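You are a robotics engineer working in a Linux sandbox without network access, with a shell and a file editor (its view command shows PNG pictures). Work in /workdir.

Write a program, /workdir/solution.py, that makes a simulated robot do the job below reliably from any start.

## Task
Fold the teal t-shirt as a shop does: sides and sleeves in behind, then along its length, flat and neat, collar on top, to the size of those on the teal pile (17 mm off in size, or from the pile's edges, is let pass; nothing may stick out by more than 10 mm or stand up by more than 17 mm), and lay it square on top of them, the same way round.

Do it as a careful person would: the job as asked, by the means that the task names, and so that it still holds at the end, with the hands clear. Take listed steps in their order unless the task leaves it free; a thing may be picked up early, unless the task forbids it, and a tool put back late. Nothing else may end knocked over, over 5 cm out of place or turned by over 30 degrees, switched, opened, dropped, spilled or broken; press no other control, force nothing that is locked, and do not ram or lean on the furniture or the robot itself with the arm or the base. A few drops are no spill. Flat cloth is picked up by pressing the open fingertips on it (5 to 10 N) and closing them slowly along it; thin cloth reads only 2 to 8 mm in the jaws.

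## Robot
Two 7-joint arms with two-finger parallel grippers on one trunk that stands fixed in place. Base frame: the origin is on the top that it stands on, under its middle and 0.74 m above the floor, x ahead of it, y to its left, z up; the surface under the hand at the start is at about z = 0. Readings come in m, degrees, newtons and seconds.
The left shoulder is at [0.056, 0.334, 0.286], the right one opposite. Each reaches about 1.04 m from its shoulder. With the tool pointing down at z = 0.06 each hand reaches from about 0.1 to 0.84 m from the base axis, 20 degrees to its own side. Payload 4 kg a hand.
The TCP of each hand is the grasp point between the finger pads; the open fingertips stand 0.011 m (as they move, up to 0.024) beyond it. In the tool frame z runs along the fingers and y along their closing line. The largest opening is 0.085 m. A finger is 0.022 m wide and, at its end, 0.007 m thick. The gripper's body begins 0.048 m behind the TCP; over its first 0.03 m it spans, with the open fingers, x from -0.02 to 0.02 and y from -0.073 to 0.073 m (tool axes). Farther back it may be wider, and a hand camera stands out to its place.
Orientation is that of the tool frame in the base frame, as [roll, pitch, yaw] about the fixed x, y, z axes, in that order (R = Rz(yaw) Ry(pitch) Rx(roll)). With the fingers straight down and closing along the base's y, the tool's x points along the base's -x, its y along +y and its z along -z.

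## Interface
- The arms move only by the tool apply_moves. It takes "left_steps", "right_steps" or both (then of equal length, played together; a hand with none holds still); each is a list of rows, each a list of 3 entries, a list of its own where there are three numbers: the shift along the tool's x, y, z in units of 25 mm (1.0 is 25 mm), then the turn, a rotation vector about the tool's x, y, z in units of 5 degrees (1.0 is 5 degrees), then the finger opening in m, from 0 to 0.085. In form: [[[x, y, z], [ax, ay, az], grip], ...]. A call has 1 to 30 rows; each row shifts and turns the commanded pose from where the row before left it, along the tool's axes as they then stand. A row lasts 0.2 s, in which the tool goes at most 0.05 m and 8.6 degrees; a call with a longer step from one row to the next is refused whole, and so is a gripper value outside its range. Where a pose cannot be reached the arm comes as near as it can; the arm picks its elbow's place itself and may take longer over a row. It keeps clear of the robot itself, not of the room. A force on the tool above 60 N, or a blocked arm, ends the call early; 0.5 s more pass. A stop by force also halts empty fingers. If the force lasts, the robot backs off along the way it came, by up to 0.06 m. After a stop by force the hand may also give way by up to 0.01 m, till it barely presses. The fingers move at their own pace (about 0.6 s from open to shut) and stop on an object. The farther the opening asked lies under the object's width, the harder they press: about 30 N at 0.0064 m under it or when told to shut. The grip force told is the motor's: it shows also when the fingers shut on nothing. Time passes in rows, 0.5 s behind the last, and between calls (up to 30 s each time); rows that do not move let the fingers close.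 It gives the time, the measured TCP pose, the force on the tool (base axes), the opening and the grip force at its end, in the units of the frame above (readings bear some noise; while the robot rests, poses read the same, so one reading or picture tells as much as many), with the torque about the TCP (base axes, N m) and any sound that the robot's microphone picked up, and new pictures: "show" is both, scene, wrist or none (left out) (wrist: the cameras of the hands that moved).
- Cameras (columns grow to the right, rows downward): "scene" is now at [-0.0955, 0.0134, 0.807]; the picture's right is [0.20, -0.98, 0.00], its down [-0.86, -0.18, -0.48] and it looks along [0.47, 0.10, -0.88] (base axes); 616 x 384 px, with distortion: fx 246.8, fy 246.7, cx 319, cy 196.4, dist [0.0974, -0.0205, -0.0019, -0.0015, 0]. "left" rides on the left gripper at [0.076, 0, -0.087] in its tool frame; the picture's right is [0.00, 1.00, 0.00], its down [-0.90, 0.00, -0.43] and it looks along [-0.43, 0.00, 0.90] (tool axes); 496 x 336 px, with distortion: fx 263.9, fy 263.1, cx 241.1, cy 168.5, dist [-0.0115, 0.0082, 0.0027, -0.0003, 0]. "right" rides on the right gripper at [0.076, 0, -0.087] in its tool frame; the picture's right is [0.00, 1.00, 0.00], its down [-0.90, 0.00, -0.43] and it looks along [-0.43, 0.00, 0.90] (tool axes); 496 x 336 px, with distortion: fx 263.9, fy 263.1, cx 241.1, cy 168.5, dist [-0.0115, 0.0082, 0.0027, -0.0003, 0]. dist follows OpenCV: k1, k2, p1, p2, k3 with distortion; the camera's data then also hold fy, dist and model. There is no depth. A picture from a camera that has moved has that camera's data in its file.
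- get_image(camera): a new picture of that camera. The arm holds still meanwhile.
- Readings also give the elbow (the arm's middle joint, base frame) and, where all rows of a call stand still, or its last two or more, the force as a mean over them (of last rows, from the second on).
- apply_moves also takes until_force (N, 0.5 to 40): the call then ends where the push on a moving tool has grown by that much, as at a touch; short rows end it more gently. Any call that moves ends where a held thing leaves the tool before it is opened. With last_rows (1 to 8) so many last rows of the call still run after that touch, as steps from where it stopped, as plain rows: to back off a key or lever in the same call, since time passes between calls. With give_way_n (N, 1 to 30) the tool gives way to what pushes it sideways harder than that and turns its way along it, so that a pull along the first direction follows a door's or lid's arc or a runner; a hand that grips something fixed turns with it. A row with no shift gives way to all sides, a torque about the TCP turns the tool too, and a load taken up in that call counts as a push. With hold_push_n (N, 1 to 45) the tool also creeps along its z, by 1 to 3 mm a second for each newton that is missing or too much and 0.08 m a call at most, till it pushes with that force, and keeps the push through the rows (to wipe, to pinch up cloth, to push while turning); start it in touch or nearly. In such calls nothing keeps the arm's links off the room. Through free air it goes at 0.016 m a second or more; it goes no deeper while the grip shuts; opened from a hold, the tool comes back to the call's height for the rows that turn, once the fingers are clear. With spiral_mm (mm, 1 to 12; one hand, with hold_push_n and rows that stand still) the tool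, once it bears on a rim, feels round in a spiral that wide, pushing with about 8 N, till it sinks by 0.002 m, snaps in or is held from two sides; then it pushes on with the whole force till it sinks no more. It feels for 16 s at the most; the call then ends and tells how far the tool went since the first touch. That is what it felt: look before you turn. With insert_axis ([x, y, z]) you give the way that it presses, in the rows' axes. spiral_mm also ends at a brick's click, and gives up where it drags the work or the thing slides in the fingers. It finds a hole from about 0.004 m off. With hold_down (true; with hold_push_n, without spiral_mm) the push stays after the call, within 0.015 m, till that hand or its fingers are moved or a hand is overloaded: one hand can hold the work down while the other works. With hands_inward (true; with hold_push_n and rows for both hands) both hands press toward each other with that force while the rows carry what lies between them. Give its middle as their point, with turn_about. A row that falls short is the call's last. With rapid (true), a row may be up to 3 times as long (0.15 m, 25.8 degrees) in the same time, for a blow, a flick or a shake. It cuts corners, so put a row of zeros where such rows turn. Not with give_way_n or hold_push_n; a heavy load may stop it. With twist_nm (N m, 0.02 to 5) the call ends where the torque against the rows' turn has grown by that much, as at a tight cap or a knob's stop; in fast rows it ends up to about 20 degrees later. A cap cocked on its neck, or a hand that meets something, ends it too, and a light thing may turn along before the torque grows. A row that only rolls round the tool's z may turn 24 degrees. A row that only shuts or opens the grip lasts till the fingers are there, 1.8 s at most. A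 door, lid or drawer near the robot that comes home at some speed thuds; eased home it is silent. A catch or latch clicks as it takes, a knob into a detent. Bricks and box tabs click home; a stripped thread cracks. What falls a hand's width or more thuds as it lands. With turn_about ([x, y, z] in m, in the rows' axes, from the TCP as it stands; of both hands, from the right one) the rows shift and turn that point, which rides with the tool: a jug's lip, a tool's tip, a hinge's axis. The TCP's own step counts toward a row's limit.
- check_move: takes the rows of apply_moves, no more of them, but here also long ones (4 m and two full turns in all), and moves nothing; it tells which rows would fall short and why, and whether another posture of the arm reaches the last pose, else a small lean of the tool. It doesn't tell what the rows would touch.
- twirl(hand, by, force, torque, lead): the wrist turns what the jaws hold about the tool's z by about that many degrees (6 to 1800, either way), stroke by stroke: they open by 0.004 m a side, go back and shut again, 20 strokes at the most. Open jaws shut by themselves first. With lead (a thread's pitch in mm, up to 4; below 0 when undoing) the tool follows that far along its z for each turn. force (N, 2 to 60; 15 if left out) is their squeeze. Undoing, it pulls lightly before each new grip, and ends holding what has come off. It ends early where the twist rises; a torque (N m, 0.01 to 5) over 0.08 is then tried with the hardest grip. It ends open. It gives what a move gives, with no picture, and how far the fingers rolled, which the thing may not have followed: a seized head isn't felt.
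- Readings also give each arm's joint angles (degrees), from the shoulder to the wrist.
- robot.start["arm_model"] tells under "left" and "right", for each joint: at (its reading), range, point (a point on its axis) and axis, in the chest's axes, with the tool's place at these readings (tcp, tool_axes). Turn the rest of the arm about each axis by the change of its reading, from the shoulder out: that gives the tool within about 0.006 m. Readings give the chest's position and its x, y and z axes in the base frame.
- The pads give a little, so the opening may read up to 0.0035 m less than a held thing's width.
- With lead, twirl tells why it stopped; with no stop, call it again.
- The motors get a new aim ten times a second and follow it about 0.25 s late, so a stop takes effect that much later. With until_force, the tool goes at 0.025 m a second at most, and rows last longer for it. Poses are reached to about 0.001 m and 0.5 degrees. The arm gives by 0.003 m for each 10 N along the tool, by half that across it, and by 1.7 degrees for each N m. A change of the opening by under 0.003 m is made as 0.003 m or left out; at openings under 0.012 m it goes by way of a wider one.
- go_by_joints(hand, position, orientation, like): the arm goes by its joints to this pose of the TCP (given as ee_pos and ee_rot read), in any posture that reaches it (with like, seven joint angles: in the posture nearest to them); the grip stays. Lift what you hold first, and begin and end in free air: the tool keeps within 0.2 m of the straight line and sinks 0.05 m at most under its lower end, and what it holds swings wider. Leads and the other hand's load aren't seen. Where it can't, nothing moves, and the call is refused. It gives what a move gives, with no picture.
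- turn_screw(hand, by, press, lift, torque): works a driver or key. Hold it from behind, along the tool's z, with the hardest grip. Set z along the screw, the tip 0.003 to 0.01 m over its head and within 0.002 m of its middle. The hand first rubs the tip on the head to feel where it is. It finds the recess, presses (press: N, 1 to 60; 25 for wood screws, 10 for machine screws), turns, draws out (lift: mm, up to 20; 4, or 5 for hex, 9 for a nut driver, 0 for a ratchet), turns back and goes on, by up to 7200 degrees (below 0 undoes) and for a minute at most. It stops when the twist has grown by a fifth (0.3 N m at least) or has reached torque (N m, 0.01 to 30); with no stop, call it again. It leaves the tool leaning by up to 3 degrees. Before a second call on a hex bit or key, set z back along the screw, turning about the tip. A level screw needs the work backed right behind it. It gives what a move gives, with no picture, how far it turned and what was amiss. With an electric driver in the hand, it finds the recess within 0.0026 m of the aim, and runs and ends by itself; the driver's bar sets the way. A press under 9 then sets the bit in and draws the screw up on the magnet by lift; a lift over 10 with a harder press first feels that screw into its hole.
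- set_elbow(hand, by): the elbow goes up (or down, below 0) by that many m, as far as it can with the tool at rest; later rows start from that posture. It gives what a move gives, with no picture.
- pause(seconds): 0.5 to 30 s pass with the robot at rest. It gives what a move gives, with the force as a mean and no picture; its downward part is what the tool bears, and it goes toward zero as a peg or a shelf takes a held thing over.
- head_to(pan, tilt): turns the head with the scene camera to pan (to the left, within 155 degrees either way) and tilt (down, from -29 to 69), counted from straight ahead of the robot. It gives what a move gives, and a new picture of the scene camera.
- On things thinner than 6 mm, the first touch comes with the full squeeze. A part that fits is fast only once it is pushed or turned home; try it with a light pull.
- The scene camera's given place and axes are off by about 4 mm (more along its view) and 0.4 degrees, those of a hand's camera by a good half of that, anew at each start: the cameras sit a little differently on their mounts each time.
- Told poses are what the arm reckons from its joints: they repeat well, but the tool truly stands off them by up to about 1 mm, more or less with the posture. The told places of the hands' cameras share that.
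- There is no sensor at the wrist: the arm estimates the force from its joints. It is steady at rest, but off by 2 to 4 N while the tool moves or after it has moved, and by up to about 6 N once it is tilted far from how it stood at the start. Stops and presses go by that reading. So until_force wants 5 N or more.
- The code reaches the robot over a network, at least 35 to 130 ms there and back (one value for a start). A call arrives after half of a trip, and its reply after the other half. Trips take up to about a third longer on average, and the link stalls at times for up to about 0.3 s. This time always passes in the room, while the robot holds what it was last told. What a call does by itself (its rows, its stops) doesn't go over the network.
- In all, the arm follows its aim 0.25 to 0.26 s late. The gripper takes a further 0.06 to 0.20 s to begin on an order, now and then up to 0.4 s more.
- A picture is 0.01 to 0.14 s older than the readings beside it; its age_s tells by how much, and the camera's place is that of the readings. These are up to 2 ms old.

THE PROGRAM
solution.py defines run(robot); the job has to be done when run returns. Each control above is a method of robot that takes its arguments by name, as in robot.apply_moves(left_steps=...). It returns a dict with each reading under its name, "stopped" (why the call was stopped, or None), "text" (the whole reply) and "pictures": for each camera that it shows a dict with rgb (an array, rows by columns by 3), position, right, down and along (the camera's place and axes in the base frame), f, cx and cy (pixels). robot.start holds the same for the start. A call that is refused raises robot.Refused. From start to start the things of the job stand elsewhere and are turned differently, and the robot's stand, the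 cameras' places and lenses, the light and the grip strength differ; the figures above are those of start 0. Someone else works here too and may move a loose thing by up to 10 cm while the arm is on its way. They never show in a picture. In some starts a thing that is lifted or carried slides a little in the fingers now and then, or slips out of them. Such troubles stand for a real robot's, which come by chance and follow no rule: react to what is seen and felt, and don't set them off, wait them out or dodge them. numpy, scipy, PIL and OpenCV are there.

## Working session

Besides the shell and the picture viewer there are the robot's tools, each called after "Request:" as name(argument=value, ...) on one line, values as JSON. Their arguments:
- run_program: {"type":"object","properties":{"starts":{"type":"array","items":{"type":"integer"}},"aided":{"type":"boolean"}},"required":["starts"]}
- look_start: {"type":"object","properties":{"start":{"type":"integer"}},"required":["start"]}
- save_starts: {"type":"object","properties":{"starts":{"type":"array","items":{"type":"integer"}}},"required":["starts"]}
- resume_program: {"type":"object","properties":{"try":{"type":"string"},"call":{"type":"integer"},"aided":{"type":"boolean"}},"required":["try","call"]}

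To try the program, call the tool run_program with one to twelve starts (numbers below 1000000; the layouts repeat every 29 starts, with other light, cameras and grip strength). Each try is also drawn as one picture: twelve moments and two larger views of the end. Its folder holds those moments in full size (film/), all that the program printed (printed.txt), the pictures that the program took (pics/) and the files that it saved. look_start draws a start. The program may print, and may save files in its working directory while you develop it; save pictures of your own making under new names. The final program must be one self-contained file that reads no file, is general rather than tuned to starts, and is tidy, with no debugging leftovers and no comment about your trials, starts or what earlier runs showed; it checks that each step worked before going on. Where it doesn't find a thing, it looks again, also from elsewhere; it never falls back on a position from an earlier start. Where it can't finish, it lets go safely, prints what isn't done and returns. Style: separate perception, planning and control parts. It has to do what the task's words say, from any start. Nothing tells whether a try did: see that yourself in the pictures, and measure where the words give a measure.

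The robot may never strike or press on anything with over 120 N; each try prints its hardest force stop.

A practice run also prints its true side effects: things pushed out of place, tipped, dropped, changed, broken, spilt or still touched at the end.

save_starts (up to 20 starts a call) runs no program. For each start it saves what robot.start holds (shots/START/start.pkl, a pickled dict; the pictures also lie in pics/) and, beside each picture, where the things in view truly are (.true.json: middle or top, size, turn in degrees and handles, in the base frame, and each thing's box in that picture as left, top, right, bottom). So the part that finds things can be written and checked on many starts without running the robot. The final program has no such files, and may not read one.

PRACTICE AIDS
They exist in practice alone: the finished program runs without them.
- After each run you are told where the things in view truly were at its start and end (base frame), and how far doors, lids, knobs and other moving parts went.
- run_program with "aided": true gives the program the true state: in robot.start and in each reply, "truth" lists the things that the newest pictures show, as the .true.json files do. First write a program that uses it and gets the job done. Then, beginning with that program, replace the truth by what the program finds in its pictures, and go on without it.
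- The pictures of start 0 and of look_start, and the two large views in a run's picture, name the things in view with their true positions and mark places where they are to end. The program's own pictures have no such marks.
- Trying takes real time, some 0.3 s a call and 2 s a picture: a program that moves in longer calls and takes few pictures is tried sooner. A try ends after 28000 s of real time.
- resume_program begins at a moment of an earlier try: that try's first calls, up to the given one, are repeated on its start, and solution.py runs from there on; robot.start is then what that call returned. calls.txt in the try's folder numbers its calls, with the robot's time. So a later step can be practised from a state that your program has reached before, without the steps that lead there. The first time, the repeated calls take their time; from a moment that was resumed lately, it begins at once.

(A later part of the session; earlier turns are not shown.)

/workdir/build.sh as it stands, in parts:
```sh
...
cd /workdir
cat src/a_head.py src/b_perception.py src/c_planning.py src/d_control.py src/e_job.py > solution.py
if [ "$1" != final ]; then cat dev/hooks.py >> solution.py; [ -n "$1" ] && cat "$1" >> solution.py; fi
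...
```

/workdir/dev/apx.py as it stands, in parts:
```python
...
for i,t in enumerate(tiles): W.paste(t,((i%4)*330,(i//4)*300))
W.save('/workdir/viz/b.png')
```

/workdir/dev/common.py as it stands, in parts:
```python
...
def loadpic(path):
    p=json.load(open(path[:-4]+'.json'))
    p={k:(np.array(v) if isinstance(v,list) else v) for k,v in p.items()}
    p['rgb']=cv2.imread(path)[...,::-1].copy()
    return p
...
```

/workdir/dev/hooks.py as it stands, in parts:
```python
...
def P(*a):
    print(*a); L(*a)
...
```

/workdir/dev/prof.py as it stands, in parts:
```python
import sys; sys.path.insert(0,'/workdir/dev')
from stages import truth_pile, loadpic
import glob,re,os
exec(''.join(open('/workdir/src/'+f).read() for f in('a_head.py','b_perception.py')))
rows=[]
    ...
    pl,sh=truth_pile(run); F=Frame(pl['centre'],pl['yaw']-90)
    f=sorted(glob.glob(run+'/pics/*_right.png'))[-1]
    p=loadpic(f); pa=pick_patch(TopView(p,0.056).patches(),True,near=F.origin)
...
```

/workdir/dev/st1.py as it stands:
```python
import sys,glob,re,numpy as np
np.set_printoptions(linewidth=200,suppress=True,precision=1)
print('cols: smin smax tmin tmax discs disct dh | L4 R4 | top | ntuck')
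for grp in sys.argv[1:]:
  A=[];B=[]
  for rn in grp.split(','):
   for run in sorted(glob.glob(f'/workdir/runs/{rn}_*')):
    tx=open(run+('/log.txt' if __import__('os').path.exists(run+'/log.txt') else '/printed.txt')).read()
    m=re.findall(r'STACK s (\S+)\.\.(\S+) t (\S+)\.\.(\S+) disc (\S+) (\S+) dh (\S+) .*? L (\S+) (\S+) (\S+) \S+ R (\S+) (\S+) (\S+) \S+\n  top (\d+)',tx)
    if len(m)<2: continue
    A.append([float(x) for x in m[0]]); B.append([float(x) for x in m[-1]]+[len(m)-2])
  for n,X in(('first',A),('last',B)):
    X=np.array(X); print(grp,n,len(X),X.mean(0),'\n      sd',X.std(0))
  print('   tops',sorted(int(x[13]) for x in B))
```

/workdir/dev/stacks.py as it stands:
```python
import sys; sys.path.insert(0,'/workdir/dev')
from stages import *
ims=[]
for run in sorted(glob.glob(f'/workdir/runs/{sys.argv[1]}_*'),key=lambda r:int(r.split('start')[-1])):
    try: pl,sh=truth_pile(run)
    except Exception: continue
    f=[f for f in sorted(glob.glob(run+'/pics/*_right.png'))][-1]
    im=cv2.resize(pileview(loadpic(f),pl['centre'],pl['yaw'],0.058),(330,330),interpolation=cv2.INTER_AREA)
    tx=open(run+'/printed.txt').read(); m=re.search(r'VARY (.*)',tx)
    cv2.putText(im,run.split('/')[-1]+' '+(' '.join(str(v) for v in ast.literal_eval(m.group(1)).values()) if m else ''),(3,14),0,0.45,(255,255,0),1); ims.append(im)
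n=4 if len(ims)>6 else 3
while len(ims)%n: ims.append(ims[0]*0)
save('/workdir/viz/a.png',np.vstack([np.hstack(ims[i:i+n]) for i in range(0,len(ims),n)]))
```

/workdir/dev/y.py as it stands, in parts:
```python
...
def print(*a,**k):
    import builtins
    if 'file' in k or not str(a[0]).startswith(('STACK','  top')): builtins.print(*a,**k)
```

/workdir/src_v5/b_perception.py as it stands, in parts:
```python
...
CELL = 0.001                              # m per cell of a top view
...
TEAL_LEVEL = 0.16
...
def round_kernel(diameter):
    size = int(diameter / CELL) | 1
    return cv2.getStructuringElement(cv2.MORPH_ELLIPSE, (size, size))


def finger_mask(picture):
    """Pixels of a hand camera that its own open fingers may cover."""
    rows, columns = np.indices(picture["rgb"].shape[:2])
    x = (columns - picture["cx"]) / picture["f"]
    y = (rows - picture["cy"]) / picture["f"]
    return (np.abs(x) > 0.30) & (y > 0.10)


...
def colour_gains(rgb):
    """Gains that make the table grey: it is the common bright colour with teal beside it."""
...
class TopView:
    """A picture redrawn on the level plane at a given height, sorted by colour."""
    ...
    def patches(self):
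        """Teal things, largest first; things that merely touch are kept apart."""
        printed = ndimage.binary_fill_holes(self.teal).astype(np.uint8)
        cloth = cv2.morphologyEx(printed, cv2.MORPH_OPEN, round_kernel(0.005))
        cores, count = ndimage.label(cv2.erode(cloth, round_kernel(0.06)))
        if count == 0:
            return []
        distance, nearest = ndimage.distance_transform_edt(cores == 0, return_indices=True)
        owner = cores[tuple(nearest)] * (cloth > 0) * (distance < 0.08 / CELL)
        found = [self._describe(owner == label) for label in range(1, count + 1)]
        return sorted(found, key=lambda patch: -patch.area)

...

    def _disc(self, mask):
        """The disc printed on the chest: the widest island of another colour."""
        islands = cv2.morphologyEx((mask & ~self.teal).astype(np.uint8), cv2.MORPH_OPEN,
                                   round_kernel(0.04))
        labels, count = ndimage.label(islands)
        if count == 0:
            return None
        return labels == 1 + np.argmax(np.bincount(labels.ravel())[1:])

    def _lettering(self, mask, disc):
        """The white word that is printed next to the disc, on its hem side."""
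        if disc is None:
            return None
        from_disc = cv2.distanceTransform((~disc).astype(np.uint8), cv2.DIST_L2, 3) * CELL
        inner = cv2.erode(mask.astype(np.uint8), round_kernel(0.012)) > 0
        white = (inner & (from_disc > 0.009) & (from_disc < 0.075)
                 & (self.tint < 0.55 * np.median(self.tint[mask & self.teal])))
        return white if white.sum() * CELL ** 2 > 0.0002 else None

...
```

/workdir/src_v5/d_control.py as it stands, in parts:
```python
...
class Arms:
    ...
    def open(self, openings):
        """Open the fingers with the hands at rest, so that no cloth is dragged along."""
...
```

```bash
cd /workdir && python3 dev/hem2.py 051 | head -12; python3 dev/prof.py 051; python3 dev/st1.py 051; python3 dev/stacks.py 051
```

```text
051_start89   table  -29  -4 apex t  -33  22 s  22  14 end  -34  24 sep 83 gaps 8 7 hemw 77 86
051_start106  table  -18   8 apex t  -49  15 s  15  19 end  -40  33 sep 80 gaps 8 7 hemw 82 74
051_start115  table  -24   2 apex t  -36  30 s  14  21 end  -38  45 sep 82 gaps 8 7 hemw 79 86
051_start306  table  -21   8 apex t  -57  26 s  12  21 end  -40  43 sep 85 gaps 8 7 hemw 75 82
051_start312  table  -26  11 apex t  -50  52 s  10   9 end  -65  52 sep 83 gaps 7 6 hemw 80 91
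051_start318  table  -19  11 apex t  -39  26 s  14  14 end  -32  27 sep 81 gaps 8 8 hemw 78 84
051_start321  table  -30  -1 apex t  -58  35 s  10  17 end  -48  41 sep 87 gaps 8 7 hemw 76 87
051_start323  table  -30  -4 apex t  -44  32 s  13   9 end  -41  42 sep 88 gaps 7 8 hemw 71 91
[-25.   4. -46.  30.  14.  15. -42.  38.  84. 405.  29.  -1.]
[ 5.  6.  9. 10.  4.  5. 10.  9.  3. 23. 30.  7.]
[[-0.06 -0.3   1.   -0.28  0.77 -0.11  0.52 -0.51 -0.36  0.54  0.05 -0.22]
 [-0.43  0.15 -0.28  1.   -0.6  -0.57 -0.86  0.74  0.33  0.23 -0.11 -0.6 ]
051_start89    L  92  96  94  91  88  84  84 R  95  95  93  89  85  85  83 far 111 114 112 near 108 112 yaw  0.2 off   0 top 69 
051_start94 none
051_start106   L  89  93  93  92  89  85  82 R  97  96  94  94  89  85  84 far 114 118 115 near 106 107 yaw  1.0 off  -1 top 74 
051_start115   L  97  97  95  87  87  86  85 R  95  99  97  93  87  85  84 far 108 110 107 near 121 119 yaw  0.4 off  -0 top 74 
051_start306   L 104 104 100  96  99  97  94 R  96  98  95  90  85  84  83 far 117 120 117 near 103 107 yaw  1.1 off   5 top 75 
051_start312   L  88  91  92  94  93  88  85 R  97  99  98  93  90  89  90 far 116 122 119 near 110 106 yaw  1.4 off  -2 top 74 
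051_start318   L  93  93  89  85  82  81  80 R  99  96  98  97  94  94  94 far 108 112 109 near 117 117 yaw -1.5 off  -5 top 73 
051_start319 none
051_start321   L  90  92  93  93  92  88  86 R 103 102 104 101  96  94  92 far 111 114 111 near 116 116 yaw  1.1 off  -4 top 74 
051_start323   L  89  93  95  94  91  89  87 R 103 105 102 102  98  93  91 far 111 115 114 near 120 113 yaw  1.6 off  -4 top 71 
mean [93, 95, 94, 92, 90, 87, 85, 98, 99, 98, 95, 91, 89, 88, 112, 116, 113, 113, 112, 1, -1]
sd   [5.0, 3.9, 3.0, 3.7, 4.6, 4.3, 3.9, 3.0, 3.1, 3.4, 4.4, 4.8, 4.1, 4.2, 3.3, 3.7, 3.7, 6.4, 4.7, 0.9, 2.9]
cols: smin smax tmin tmax discs disct dh | L4 R4 | top | ntuck
051 first 8 [-118.2  111.  -103.1  101.9   -3.1    4.6    0.1   96.9   89.9   81.5  105.9  101.9   91.9   80.9] 
      sd [2.3 1.  4.2 6.1 4.8 4.3 1.7 3.4 3.4 3.5 3.7 4.9 4.4 2.9]
051 last 8 [-119.1  113.   -98.    98.9    1.5    6.4    0.1   90.4   88.9   84.1  103.4  100.8   94.4   73.     1.5] 
      sd [2.6 2.3 2.  2.1 5.1 4.7 1.  3.1 4.1 3.4 3.4 3.2 4.  1.9 0.7]
   tops [69, 71, 73, 74, 74, 74, 74, 75]
```

```bash
cd /workdir && cat > dev/t1.py <<'E'
import sys; sys.path.insert(0,'/workdir/dev')
from common import loadpic
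import glob
exec(''.join(open('/workdir/src/'+f).read() for f in('a_head.py','b_perception.py')))
ims=[]
for r in ('051_start319','051_start94'):
    g={c:colour_gains(loadpic(f'/workdir/runs/{r}/pics/000_{c}.png')['rgb']) for c in('scene','right')}
    fs=sorted(glob.glob(f'/workdir/runs/{r}/pics/*.png'))[-6:]
    for f in fs:
        c=f[:-4].split('_')[-1]
        if c=='left': continue
        p=loadpic(f); ims.append(cv2.resize(p['rgb'],(400,270))); p['rgb']=p['rgb']*g[c]
        print(f[-22:],[(round(x.area,4),x.centre.round(2).tolist()) for x in TopView(p,0.004,on_hand=c!='scene').patches()])
n=len(ims)//2
cv2.imwrite('/workdir/viz/b.png',np.vstack([np.hstack(ims[:3]),np.hstack(ims[n:n+3])])[...,::-1])
E
python3 dev/t1.py; grep -h SHIRT runs/051_start319/log.txt runs/051_start94/log.txt | cut -c1-150
```

```text
319/pics/042_right.png [(np.float64(0.0592), [0.49, 0.0])]
319/pics/056_right.png [(np.float64(0.0409), [0.49, 0.04]), (np.float64(0.0294), [0.26, 0.04]), (np.float64(0.0261), [0.52, -0.32])]
319/pics/058_scene.png [(np.float64(0.0406), [0.54, -0.32]), (np.float64(0.0404), [0.5, 0.06]), (np.float64(0.0313), [0.28, 0.05])]
319/pics/059_scene.png [(np.float64(0.0409), [0.55, -0.33]), (np.float64(0.0405), [0.51, 0.05]), (np.float64(0.0314), [0.28, 0.05])]
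319/pics/060_scene.png [(np.float64(0.0432), [0.54, -0.32]), (np.float64(0.04), [0.49, 0.06]), (np.float64(0.031), [0.27, 0.06])]
319/pics/061_scene.png [(np.float64(0.0418), [0.55, -0.32]), (np.float64(0.0404), [0.51, 0.06]), (np.float64(0.0313), [0.28, 0.05])]
t94/pics/042_right.png [(np.float64(0.056), [0.46, 0.05]), (np.float64(0.0019), [0.35, 0.13])]
t94/pics/056_right.png [(np.float64(0.0394), [0.45, 0.1]), (np.float64(0.0305), [0.3, -0.32]), (np.float64(0.0285), [0.23, 0.07])]
t94/pics/058_scene.png [(np.float64(0.0448), [0.32, -0.33]), (np.float64(0.0396), [0.47, 0.1]), (np.float64(0.0313), [0.24, 0.07]), (np.float64(0.0014), [0.37, 0.02])]
t94/pics/059_scene.png [(np.float64(0.044), [0.31, -0.32]), (np.float64(0.0403), [0.46, 0.1]), (np.float64(0.0311), [0.24, 0.07])]
t94/pics/060_scene.png [(np.float64(0.0452), [0.32, -0.33]), (np.float64(0.0415), [0.48, 0.1]), (np.float64(0.0317), [0.25, 0.07])]
t94/pics/061_scene.png [(np.float64(0.0445), [0.31, -0.33]), (np.float64(0.0411), [0.47, 0.1]), (np.float64(0.0311), [0.24, 0.07])]
SHIRT disc [300, 45] hd 0.3 col -137 len 447 L 143 nan nan nan 166 165 166 R 125 nan nan nan 166 166 166 top 0.009 corners [-164, 168, 253, -250]
SHIRT disc [297, 53] hd 0.5 col -131 len 445 L 86 84 81 77 73 73 79 R 141 nan nan nan 163 162 162 top 0.023 corners [-159, 3, -59, -247]
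SHIRT disc [264, 83] hd 5.7 col -136 len 441 L 145 nan nan nan 162 162 144 R 123 nan nan 164 164 164 146 top 0.008 corners [-164, 169, 253, -250]
SHIRT disc [263, 92] hd 6.5 col -130 len 439 L 81 80 79 79 75 73 77 R 138 nan nan 160 158 156 123 top 0.024 corners [-154, 4, -69, -247]
```

View /workdir/viz/b.png

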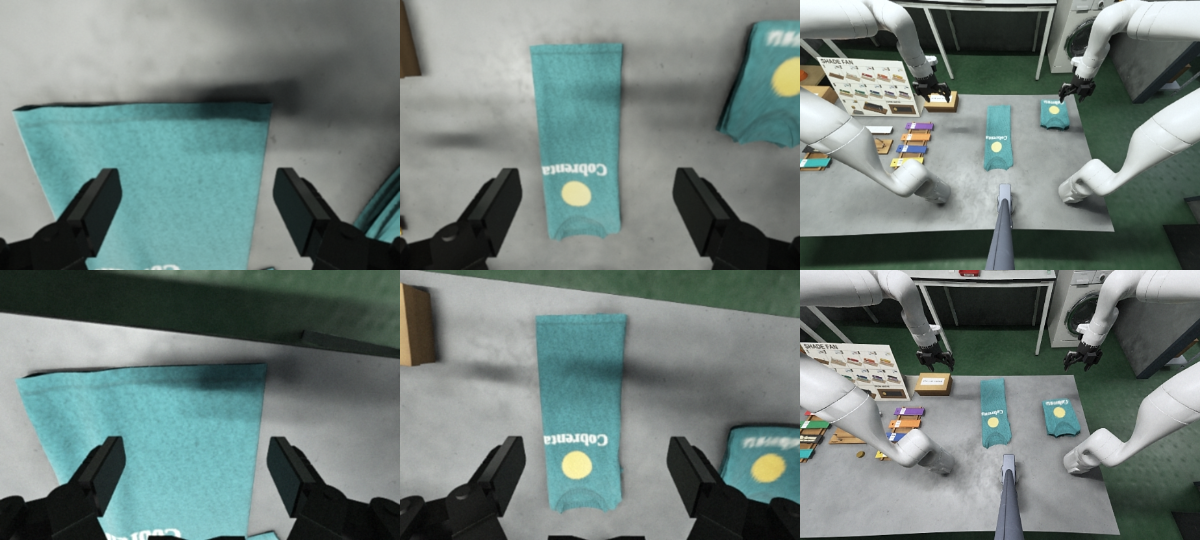

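```bash
cd /workdir && cat > dev/folds.py <<'E'
import glob,re,numpy as np,ast,sys,warnings
warnings.simplefilter('ignore')
np.set_printoptions(linewidth=200,suppress=True,precision=0)
A=[]
for r in sorted(x for a in sys.argv[1:] for x in glob.glob(f'/workdir/runs/{a}_*')):
    ls=[l for l in open(r+'/log.txt') if l.startswith('SHIRT')]
    if len(ls)!=3: continue
    row=[]
    for l in ls:
        m=re.search(r'hd (\S+) col (\S+) len (\S+) L (.*) R (.*) top (\S+) corners (.*)',l)
        f=lambda x:(list(map(float,x.split()))+[np.nan])[:7]
        row.append([float(m.group(1)),*f(m.group(4)),*f(m.group(5)),*ast.literal_eval(m.group(7))[:2]])
    A.append(row)
A=np.array(A); A[:,:,0]-=A[:,:1,0]; print(len(A)); print(np.nanmean(A,0)[1:]); print(np.nanstd(A,0)[1:])
E
python3 dev/folds.py 051; python3 dev/folds.py 035 036 041; cat > dev/t2.py <<'E'
import sys; sys.path.insert(0,'/workdir/dev')
from common import loadpic
import glob
exec(''.join(open('/workdir/src/'+f).read() for f in('a_head.py','b_perception.py')))
o=[]
for r,n in (('051_start319','056_right'),('051_start94','056_right'),('051_start94','058_scene')):
    c=n[4:]; g=colour_gains(loadpic(f'/workdir/runs/{r}/pics/000_{c}.png')['rgb'])
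    p=loadpic(f'/workdir/runs/{r}/pics/{n}.png'); p['rgb']=p['rgb']*g; v=TopView(p,0.004,on_hand=c!='scene')
    sl=np.s_[230:450,720:940]
    o.append(np.vstack([v.teal[sl]*255,(cv2.GaussianBlur(v.tint,(0,0),4)>TEAL_LEVEL*0.6)[sl]*255]))
cv2.imwrite('/workdir/viz/b.png',np.hstack(o).astype(np.uint8))
E
python3 dev/t2.py
```

```text
8
[[   1.   86.   84.   80.   75.   75.   76.   78.  145.   nan   nan  166.  167.  168.  157. -170.    6.]
 [   0.   82.   83.   82.   80.   80.   80.   77.   92.   90.   87.   88.   87.   86.   85.  -23.    5.]]
[[ 0.  2.  1.  2.  1.  1.  1.  1.  4. nan nan  1.  1.  2. 12.  3.  4.]
 [ 1.  2.  2.  3.  3.  3.  4.  3.  4.  4.  4.  4.  4.  3.  5.  7.  7.]]
31
[[   1.   87.   86.   84.   82.   81.   82.   85.  143.   nan   nan  166.  167.  168.  157. -170.   25.]
 [  -1.   82.   84.   85.   87.   89.   90.   88.   93.   92.   87.   86.   87.   89.   89.  -35.   24.]]
[[ 1.  5.  4.  3.  3.  3.  3.  3.  5. nan nan  1.  2.  3. 12.  4.  7.]
 [ 1.  5.  4.  5.  5.  5.  5.  6.  6.  5.  5.  6.  6.  6.  6. 10.  9.]]
```

View /workdir/viz/b.png

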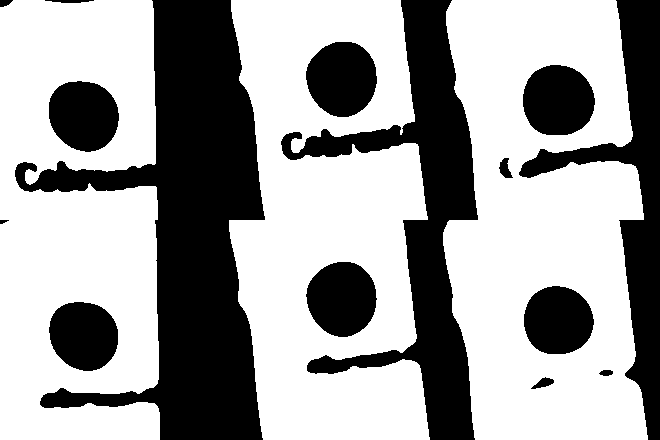

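```bash
cd /workdir && python3 - <<'E'
def sub(f,a,b):
    s=open(f).read(); assert s.count(a)==1,(f,a); open(f,'w').write(s.replace(a,b))
b='src/b_perception.py'
sub(b,'''def finger_mask(picture):''','''def distance_from(mask):
    return cv2.distanceTransform((~mask).astype(np.uint8), cv2.DIST_L2, 3) * CELL


def finger_mask(picture):''')
sub(b,'''        """Teal things, largest first; things that merely touch are kept apart."""
        printed = ndimage.binary_fill_holes(self.teal).astype(np.uint8)
        cloth = cv2.morphologyEx(printed, cv2.MORPH_OPEN, round_kernel(0.005))
        cores, count = ndimage.label(cv2.erode(cloth, round_kernel(0.06)))
''','''        """Teal things, largest first. Things that merely touch are kept apart, but a shirt
        is not parted by lettering that runs over its edge."""
        printed = ndimage.binary_fill_holes(self.teal)
        cloth = cv2.morphologyEx(printed.astype(np.uint8), cv2.MORPH_OPEN, round_kernel(0.005))
        chests = distance_from(self._islands(printed)) < 0.045
        cores, count = ndimage.label(cv2.erode(cloth | chests, round_kernel(0.06)))
''')
sub(b,'''    def _disc(self, mask):
        """The disc printed on the chest: the widest island of another colour."""
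        islands = cv2.morphologyEx((mask & ~self.teal).astype(np.uint8), cv2.MORPH_OPEN,
                                   round_kernel(0.04))
        labels, count = ndimage.label(islands)
''','''    def _islands(self, mask):
        """The wide parts of a mask that are of another colour."""
        return cv2.morphologyEx((mask & ~self.teal).astype(np.uint8), cv2.MORPH_OPEN,
                                round_kernel(0.04)) > 0

    def _disc(self, mask):
        """The disc printed on the chest: the largest island."""
        labels, count = ndimage.label(self._islands(mask))
''')
sub(b,"from_disc = cv2.distanceTransform((~disc).astype(np.uint8), cv2.DIST_L2, 3) * CELL","from_disc = distance_from(disc)")
E
python3 dev/t1.py | grep -v "059\|060\|061"; cat > dev/t3.py <<'E'
# old vs new patches on many saved pictures
import sys; sys.path.insert(0,'/workdir/dev')
from common import loadpic
import glob,multiprocessing as mp,numpy as np
def ns(d):
    g={}; exec(''.join(open(f'/workdir/{d}/'+f).read() for f in('a_head.py','b_perception.py')),g); return g
O,N=ns('src_v5'),ns('src')
def one(f):
    d=f.rsplit('/',1)[0]; c=f[:-4].split('_')[-1]
    p=loadpic(f); p['rgb']=p['rgb']*N['colour_gains'](loadpic(f'{d}/000_{c}.png')['rgb'])
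    r=[[(round(float(x.area),3),*x.centre.round(3).tolist()) for x in G['TopView'](p,0.01 if c=='scene' else 0.004,on_hand=c!='scene').patches()] for G in(O,N)]
    if len(r[0])!=len(r[1]) or (r[0] and np.abs(np.subtract(*r)).max()>0.0015): return f,r
fs=sorted(glob.glob('/workdir/shots/*/pics/000_scene.png'))[:110]
for r in sorted(glob.glob('/workdir/runs/04[29]_*')+glob.glob('/workdir/runs/05[01]_*')):
    x=sorted(glob.glob(r+'/pics/*_right.png')); fs+=[x[i] for i in(1,3,5,7) if i<len(x)]
print(len(fs))
with mp.Pool(4) as P:
    for x in P.imap(one,fs):
        if x: print(x[0][-34:],x[1])
E
nproc; timeout 560 python3 dev/t3.py
```

```text
319/pics/056_right.png [(np.float64(0.0407), [0.49, 0.04]), (np.float64(0.0304), [0.27, 0.04]), (np.float64(0.0261), [0.52, -0.32])]
319/pics/058_scene.png [(np.float64(0.0735), [0.4, 0.06]), (np.float64(0.0406), [0.54, -0.32])]
t94/pics/042_right.png [(np.float64(0.056), [0.46, 0.05]), (np.float64(0.0019), [0.35, 0.13])]
t94/pics/056_right.png [(np.float64(0.0699), [0.36, 0.09]), (np.float64(0.0305), [0.3, -0.32])]
t94/pics/058_scene.png [(np.float64(0.0729), [0.37, 0.09]), (np.float64(0.0448), [0.32, -0.33]), (np.float64(0.0013), [0.37, 0.02])]
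2
294
ns/042_start302/pics/006_right.png [[(0.085, 0.36, -0.075), (0.043, 0.402, -0.375)], [(0.085, 0.36, -0.075), (0.043, 0.402, -0.375), (0.0, 0.403, 0.003)]]
ns/042_start304/pics/006_right.png [[(0.08, 0.43, -0.032), (0.043, 0.502, -0.35)], [(0.08, 0.43, -0.032), (0.043, 0.502, -0.35), (0.001, 0.461, 0.036)]]
uns/049_start95/pics/057_right.png [[(0.075, 0.44, 0.105), (0.038, 0.497, -0.246), (0.002, 0.607, -0.295)], [(0.075, 0.44, 0.105), (0.039, 0.501, -0.248)]]
ns/050_start313/pics/006_right.png [[(0.078, 0.355, -0.004), (0.042, 0.407, -0.326), (0.004, 0.3, -0.148)], [(0.078, 0.355, -0.004), (0.042, 0.407, -0.326), (0.004, 0.3, -0.148), (0.0, 0.373, 0.067), (0.0, 0.379, 0.067), (0.0, 0.363, 0.048), (0.0, 0.367, 0.045), (0.0, 0.371, 0.046)]]
ns/050_start317/pics/006_right.png [[(0.082, 0.245, -0.05), (0.042, 0.28, -0.353)], [(0.082, 0.245, -0.05), (0.042, 0.28, -0.353), (0.001, 0.29, 0.021)]]
ns/051_start319/pics/056_right.png [[(0.041, 0.488, 0.043), (0.029, 0.264, 0.04), (0.026, 0.516, -0.317)], [(0.041, 0.489, 0.044), (0.03, 0.267, 0.04), (0.026, 0.516, -0.317)]]
uns/051_start94/pics/056_right.png [[(0.039, 0.45, 0.099), (0.031, 0.305, -0.318), (0.028, 0.23, 0.073)], [(0.07, 0.357, 0.089), (0.031, 0.305, -0.318)]]
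```

```bash
cd /workdir && cat src/b_perception.py
```

```text
# --------------------------------------------------------------------------
# Perception
# --------------------------------------------------------------------------

CELL = 0.001                              # m per cell of a top view
VIEW_X, VIEW_Y = (-0.05, 0.95), (-0.75, 0.75)
TEAL_RATIO = 0.47                         # log of teal's green or blue over its red
TEAL_LEVEL = 0.16
FOLDED_AREA = (0.012, 0.062)              # m^2 that a folded shirt covers
SEARCH = 0.12                             # m around its old place that a thing is sought

Patch = namedtuple("Patch", "outline hidden area centre disc lettering")


def project(picture, points):
    """Pixel columns and rows of base-frame points; far outside where unseen."""
    offset = points - np.asarray(picture["position"], np.float32)
    depth = offset @ np.asarray(picture["along"], np.float32)
    safe = np.maximum(depth, 0.01)
    x = offset @ np.asarray(picture["right"], np.float32) / safe
    y = offset @ np.asarray(picture["down"], np.float32) / safe
    k1, k2, p1, p2, k3 = (float(k) for k in picture.get("dist", [0] * 5))
    r2 = np.minimum(x * x + y * y, 4.0)
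    gain = 1 + r2 * (k1 + r2 * (k2 + r2 * k3))
    column = picture["f"] * (x * gain + 2 * p1 * x * y + p2 * (r2 + 2 * x * x))
    row = picture.get("fy", picture["f"]) * (
        y * gain + p1 * (r2 + 2 * y * y) + 2 * p2 * x * y)
    unseen = (depth <= 0.01) | (r2 > 3.2)
    return (np.where(unseen, -1e4, column + picture["cx"]).astype(np.float32),
            np.where(unseen, -1e4, row + picture["cy"]).astype(np.float32))


def cells_to_base(cells):
    return np.asarray(cells, float) * CELL + (VIEW_X[0], VIEW_Y[0])


def base_to_cells(points):
    return (points[..., :2] - (VIEW_X[0], VIEW_Y[0])) / CELL


def round_kernel(diameter):
    size = int(diameter / CELL) | 1
    return cv2.getStructuringElement(cv2.MORPH_ELLIPSE, (size, size))


def distance_from(mask):
    return cv2.distanceTransform((~mask).astype(np.uint8), cv2.DIST_L2, 3) * CELL


def finger_mask(picture):
    """Pixels of a hand camera that its own open fingers may cover."""
    rows, columns = np.indices(picture["rgb"].shape[:2])
    x = (columns - picture["cx"]) / picture["f"]
    y = (rows - picture["cy"]) / picture["f"]
    return (np.abs(x) > 0.30) & (y > 0.10)


def teal_tint(rgb):
    red, green, blue = np.moveaxis(rgb, 2, 0)
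    return (np.minimum(green, blue) - red) / (np.maximum(green, blue) + 10)


def colour_gains(rgb):
    """Gains that make the table grey: it is the common bright colour with teal beside it."""
    pixels = cv2.blur(np.asarray(rgb, np.float32), (3, 3)).reshape(-1, 3) + 1
    brightness = pixels.mean(axis=1)
    pixels = pixels[brightness > 0.5 * np.percentile(brightness, 90)]
    step = 0.02
    bins = np.arange(-0.61, 1.0, step)
    counts = np.histogram2d(*np.log(pixels[:, 1:] / pixels[:, :1]).T, bins=(bins, bins))[0]
    counts = ndimage.gaussian_filter(counts, 1.5)
    teal_beside = ndimage.shift(ndimage.maximum_filter(counts, 5), -TEAL_RATIO / step, order=1)
    score = counts * (teal_beside + 0.02 * counts.max())
    green, blue = bins[list(np.unravel_index(score.argmax(), score.shape))] + step / 2
    gains = np.exp([0.0, -green, -blue])
    return (gains / gains.mean()).astype(np.float32)


class Cameras:
    """Takes pictures, freed of the colour cast that each camera's first picture shows."""

    def __init__(self, robot):
        self.robot = robot
        self.gains = {name: colour_gains(picture["rgb"])
                      for name, picture in robot.start["pictures"].items()}

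    def _picture(self, reply, name):
        picture = reply["pictures"][name]
        return {**picture, "rgb": picture["rgb"] * self.gains[name]}

    def from_hand(self, hand, level):
        return TopView(self._picture(self.robot.get_image(camera=hand), hand), level)

    def from_head(self, pan_tilt=None):
        """The view of the scene camera with the head turned so, or as it was at first."""
        reply = self.robot.start
        if pan_tilt is not None:
            reply = self.robot.head_to(pan=pan_tilt[0], tilt=pan_tilt[1])
        return TopView(self._picture(reply, "scene"), 0.01, on_hand=False)


def print_area(layer, frame, margin):
    """The part of a top view's layer that holds a folded shirt's print, in the shirt's axes."""
    s, t = np.meshgrid(np.arange(-0.03 - margin, 0.13 + margin, 2 * CELL),
                       np.arange(-0.11 - margin, 0.11 + margin, 2 * CELL), indexing="ij")
    cells = base_to_cells(frame.point(s[..., None], t[..., None])).astype(np.float32)
    return cv2.remap(layer, cells[..., 1], cells[..., 0], cv2.INTER_LINEAR)


class TopView:
    """A picture redrawn on the level plane at a given height, sorted by colour."""

    def __init__(self, picture, height, on_hand=True):
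        x, y = np.meshgrid(np.arange(*VIEW_X, CELL, dtype=np.float32),
                           np.arange(*VIEW_Y, CELL, dtype=np.float32), indexing="ij")
        columns, rows = project(picture, np.dstack([x, y, np.full_like(x, height)]))
        rgb = cv2.GaussianBlur(np.asarray(picture["rgb"], np.float32), (0, 0), 0.6)
        clear = np.ones(rgb.shape[:2], np.uint8)
        if on_hand:
            clear[finger_mask(picture)] = 0
        self.seen = cv2.remap(clear, columns, rows, cv2.INTER_NEAREST) > 0
        self.rgb = cv2.remap(rgb, columns, rows, cv2.INTER_LINEAR)
        self.tint = teal_tint(self.rgb)
        self.teal = self.tint > TEAL_LEVEL

    def patches(self):
        """Teal things, largest first. Things that merely touch are kept apart, but a shirt
        is not parted by lettering that runs over its edge."""
        printed = ndimage.binary_fill_holes(self.teal)
        cloth = cv2.morphologyEx(printed.astype(np.uint8), cv2.MORPH_OPEN, round_kernel(0.005))
        chests = distance_from(self._islands(printed)) < 0.045
        cores, count = ndimage.label(cv2.erode(cloth | chests, round_kernel(0.06)))
        if count == 0:
            return []
        distance, nearest = ndimage.distance_transform_edt(cores == 0, return_indices=True)
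        owner = cores[tuple(nearest)] * (cloth > 0) * (distance < 0.08 / CELL)
        found = [self._describe(owner == label) for label in range(1, count + 1)]
        return sorted(found, key=lambda patch: -patch.area)

    def contradiction(self, earlier, about):
        """Area near a point that shows cloth where there was none, or none where it was."""
        band = round_kernel(0.028)
        cloth_allowed = cv2.dilate((earlier.teal | ~earlier.seen).astype(np.uint8), band) > 0
        cloth_due = cv2.erode(earlier.teal.astype(np.uint8), band) > 0
        green = self.rgb[..., 1]
        bare = ~self.teal & (green > 0.5 * np.median(green[self.seen]))
        wrong = self.seen & ((self.teal & ~cloth_allowed) | (bare & cloth_due))
        wrong = cv2.morphologyEx(wrong.astype(np.uint8), cv2.MORPH_OPEN, round_kernel(0.005))
        distances = np.linalg.norm(cells_to_base(np.argwhere(wrong)) - about[:2], axis=1)
        return (distances < 0.16).sum() * CELL ** 2

    def locate(self, earlier, frame):
        """Find again the print of a folded shirt that lay about a frame: (likeness, frame)."""
        pattern = print_area(earlier.tint, frame, 0.0)
        evenly = np.full_like(pattern, 1 / pattern.size)
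        teal = self.teal.astype(np.float32)
        matches = []
        for degrees in range(-30, 31, 2):
            turned = Frame(frame.origin, frame.heading + degrees)
            likeness = cv2.matchTemplate(print_area(self.tint, turned, SEARCH), pattern,
                                         cv2.TM_CCOEFF_NORMED)
            cloth_share = cv2.matchTemplate(print_area(teal, turned, SEARCH), evenly,
                                            cv2.TM_CCORR)
            likeness[cloth_share < 0.15] = 0
            s, t = np.multiply(np.unravel_index(likeness.argmax(), likeness.shape),
                               2 * CELL) - SEARCH
            matches.append((likeness.max(), Frame(turned.point(s, t), turned.heading)))
        return max(matches, key=lambda match: match[0])

    def _describe(self, mask):
        mask = ndimage.binary_fill_holes(
            cv2.morphologyEx(mask.astype(np.uint8), cv2.MORPH_CLOSE, round_kernel(0.03)))
        contours, _ = cv2.findContours(mask.astype(np.uint8), cv2.RETR_EXTERNAL,
                                       cv2.CHAIN_APPROX_NONE)
        rim = max(contours, key=len)[:, 0, ::-1]
        well_seen = cv2.erode(self.seen.astype(np.uint8), round_kernel(0.007)) > 0
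        in_sight = well_seen[tuple(rim.T)]
        disc = self._disc(mask)
        return Patch(outline=cells_to_base(rim[in_sight]),
                     hidden=cells_to_base(rim[~in_sight]),
                     area=mask.sum() * CELL ** 2,
                     centre=self._middle(mask),
                     disc=self._middle(disc),
                     lettering=self._middle(self._lettering(mask, disc)))

    def _islands(self, mask):
        """The wide parts of a mask that are of another colour."""
        return cv2.morphologyEx((mask & ~self.teal).astype(np.uint8), cv2.MORPH_OPEN,
                                round_kernel(0.04)) > 0

    def _disc(self, mask):
        """The disc printed on the chest: the largest island."""
        labels, count = ndimage.label(self._islands(mask))
        if count == 0:
            return None
        return labels == 1 + np.argmax(np.bincount(labels.ravel())[1:])

    def _lettering(self, mask, disc):
        """The white word that is printed next to the disc, on its hem side."""
        if disc is None:
            return None
        from_disc = distance_from(disc)
        inner = cv2.erode(mask.astype(np.uint8), round_kernel(0.012)) > 0
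        white = (inner & (from_disc > 0.009) & (from_disc < 0.075)
                 & (self.tint < 0.55 * np.median(self.tint[mask & self.teal])))
        return white if white.sum() * CELL ** 2 > 0.0002 else None

    @staticmethod
    def _middle(mask):
        return None if mask is None else cells_to_base(np.argwhere(mask).mean(axis=0))


def find_print(views, earlier, frame):
    """Where the best of several views shows a print that lay about a frame; or None."""
    likeness, found = max((view.locate(earlier, frame) for view in views),
                          key=lambda match: match[0])
    return found if likeness > 0.5 else None


def pick_patch(patches, folded, near=None):
    """The folded or the spread shirt among the patches, nearest to a place; or None."""
    low, high = FOLDED_AREA if folded else (FOLDED_AREA[1] * 0.9, np.inf)
    fitting = [patch for patch in patches if low < patch.area < high]
    if near is not None:
        fitting.sort(key=lambda patch: np.linalg.norm(patch.centre - near[:2]))
    return fitting[0] if fitting else None


def fit_line(x, y, tolerance=0.003):
    """Slope and offset of the straight line that most of the points follow."""
    if len(x) < 20 or np.ptp(x) < 0.03:
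        raise Failure("an edge of the shirt is out of sight")
    best = None
    for slope in np.arange(-0.3, 0.3, 0.01):
        offsets = np.sort(y - slope * x)
        support = np.searchsorted(offsets, offsets + 2 * tolerance) - np.arange(len(x))
        if best is None or support.max() > best[0]:
            best = support.max(), slope, offsets[support.argmax()] + tolerance
    near = np.abs(y - best[1] * x - best[2]) <= tolerance * 1.5
    return np.polyfit(x[near], y[near], 1)


class Shape:
    """Outline of a shirt, flat or folded, in axes through its printed disc."""

    def __init__(self, patch):
        if patch.disc is None or patch.lettering is None:
            raise Failure("the print on the shirt's front is not in sight")
        self.patch = patch
        way = patch.lettering - patch.disc
        self._set_frame(np.degrees(np.arctan2(way[1], way[0])))
        for _ in range(2):
            self._set_frame(self.frame.heading + self._heading_error())
        if (np.abs(self.frame.coordinates(patch.hidden)[1]) < 0.085).any():
            raise Failure("an end of the shirt is out of sight")

    def _set_frame(self, heading):
        self.frame = Frame(self.patch.disc, heading)
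        self.s, self.t = self.frame.coordinates(self.patch.outline)
        middle = np.abs(self.t) < 0.07
        if not (middle & (self.s < 0)).any() or not (middle & (self.s > 0)).any():
            raise Failure("an end of the shirt is out of sight")
        self.collar = np.percentile(self.s[middle & (self.s < 0)], 2)
        self.end = np.median(self.s[(np.abs(self.t) < 0.06) & (self.s > 0)])
        self.length = self.end - self.collar

    def _heading_error(self):
        full_length = self.length > 0.35
        start = self.collar + (0.22 if full_length else 0.04)
        slopes = [self.side_line(side, start, self.end - 0.025)[0] for side in (1, -1)]
        one_is_askew = full_length and np.ptp(slopes) > 0.12
        return np.degrees(np.arctan(min(slopes, key=abs) if one_is_askew else np.mean(slopes)))

    def side_line(self, side, start, stop):
        """The left (+1) or right (-1) edge between two values of s, as t(s)."""
        chosen = (side * self.t > 0.03) & (self.s > start) & (self.s < stop)
        return fit_line(self.s[chosen], self.t[chosen])

    def half_width(self, side, s, span=0.02):
        """How far the cloth reaches to one side about a value of s; nan if unseen."""
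        chosen = (side * self.t > 0.03) & (np.abs(self.s - s) < span)
        return np.percentile(side * self.t[chosen], 75) if chosen.sum() > 8 else np.nan

    def width(self, s, span=0.02):
        return self.half_width(1, s, span) + self.half_width(-1, s, span)

    def middle(self):
        """Axes through the middle of the outline."""
        s = (self.collar + self.end) / 2
        left, right = (self.half_width(side, s, self.length / 3) for side in (1, -1))
        t = np.nan_to_num((left - right) / 2)
        return Frame(self.frame.point(s, t), self.frame.heading)
```

```bash
cd /workdir && cat dev/t1.py && cat dev/t3.py && cat build.sh && ls && ls runs 2>/dev/null | tail -20
```

```text
import sys; sys.path.insert(0,'/workdir/dev')
from common import loadpic
import glob
exec(''.join(open('/workdir/src/'+f).read() for f in('a_head.py','b_perception.py')))
ims=[]
for r in ('051_start319','051_start94'):
    g={c:colour_gains(loadpic(f'/workdir/runs/{r}/pics/000_{c}.png')['rgb']) for c in('scene','right')}
    fs=sorted(glob.glob(f'/workdir/runs/{r}/pics/*.png'))[-6:]
    for f in fs:
        c=f[:-4].split('_')[-1]
        if c=='left': continue
        p=loadpic(f); ims.append(cv2.resize(p['rgb'],(400,270))); p['rgb']=p['rgb']*g[c]
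        print(f[-22:],[(round(x.area,4),x.centre.round(2).tolist()) for x in TopView(p,0.004,on_hand=c!='scene').patches()])
n=len(ims)//2
cv2.imwrite('/workdir/viz/b.png',np.vstack([np.hstack(ims[:3]),np.hstack(ims[n:n+3])])[...,::-1])
# old vs new patches on many saved pictures
import sys; sys.path.insert(0,'/workdir/dev')
from common import loadpic
import glob,multiprocessing as mp,numpy as np
def ns(d):
    g={}; exec(''.join(open(f'/workdir/{d}/'+f).read() for f in('a_head.py','b_perception.py')),g); return g
O,N=ns('src_v5'),ns('src')
def one(f):
    d=f.rsplit('/',1)[0]; c=f[:-4].split('_')[-1]
    p=loadpic(f); p['rgb']=p['rgb']*N['colour_gains'](loadpic(f'{d}/000_{c}.png')['rgb'])
    r=[[(round(float(x.area),3),*x.centre.round(3).tolist()) for x in G['TopView'](p,0.01 if c=='scene' else 0.004,on_hand=c!='scene').patches()] for G in(O,N)]
    if len(r[0])!=len(r[1]) or (r[0] and np.abs(np.subtract(*r)).max()>0.0015): return f,r
fs=sorted(glob.glob('/workdir/shots/*/pics/000_scene.png'))[:110]
for r in sorted(glob.glob('/workdir/runs/04[29]_*')+glob.glob('/workdir/runs/05[01]_*')):
    x=sorted(glob.glob(r+'/pics/*_right.png')); fs+=[x[i] for i in(1,3,5,7) if i<len(x)]
print(len(fs))
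with mp.Pool(4) as P:
    for x in P.imap(one,fs):
        if x: print(x[0][-34:],x[1])
#!/bin/bash
# build.sh [extra.py] : dev build ; build.sh final : tidy build
cd /workdir
cat src/a_head.py src/b_perception.py src/c_planning.py src/d_control.py src/e_job.py > solution.py
if [ "$1" != final ]; then cat dev/hooks.py >> solution.py; [ -n "$1" ] && cat "$1" >> solution.py; fi
python3 -c "import ast;ast.parse(open('/workdir/solution.py').read())" && wc -l solution.py
build.sh
dev
pics
runs
shots
solution.py
src
src_v1
src_v2
src_v3
src_v4
src_v5
start0
viz
050_start314
050_start315
050_start316
050_start317
050_start318
050_start319
050_start320
050_start321
050_start322
050_start323
051_start106
051_start115
051_start306
051_start312
051_start318
051_start319
051_start321
051_start323
051_start89
051_start94
```

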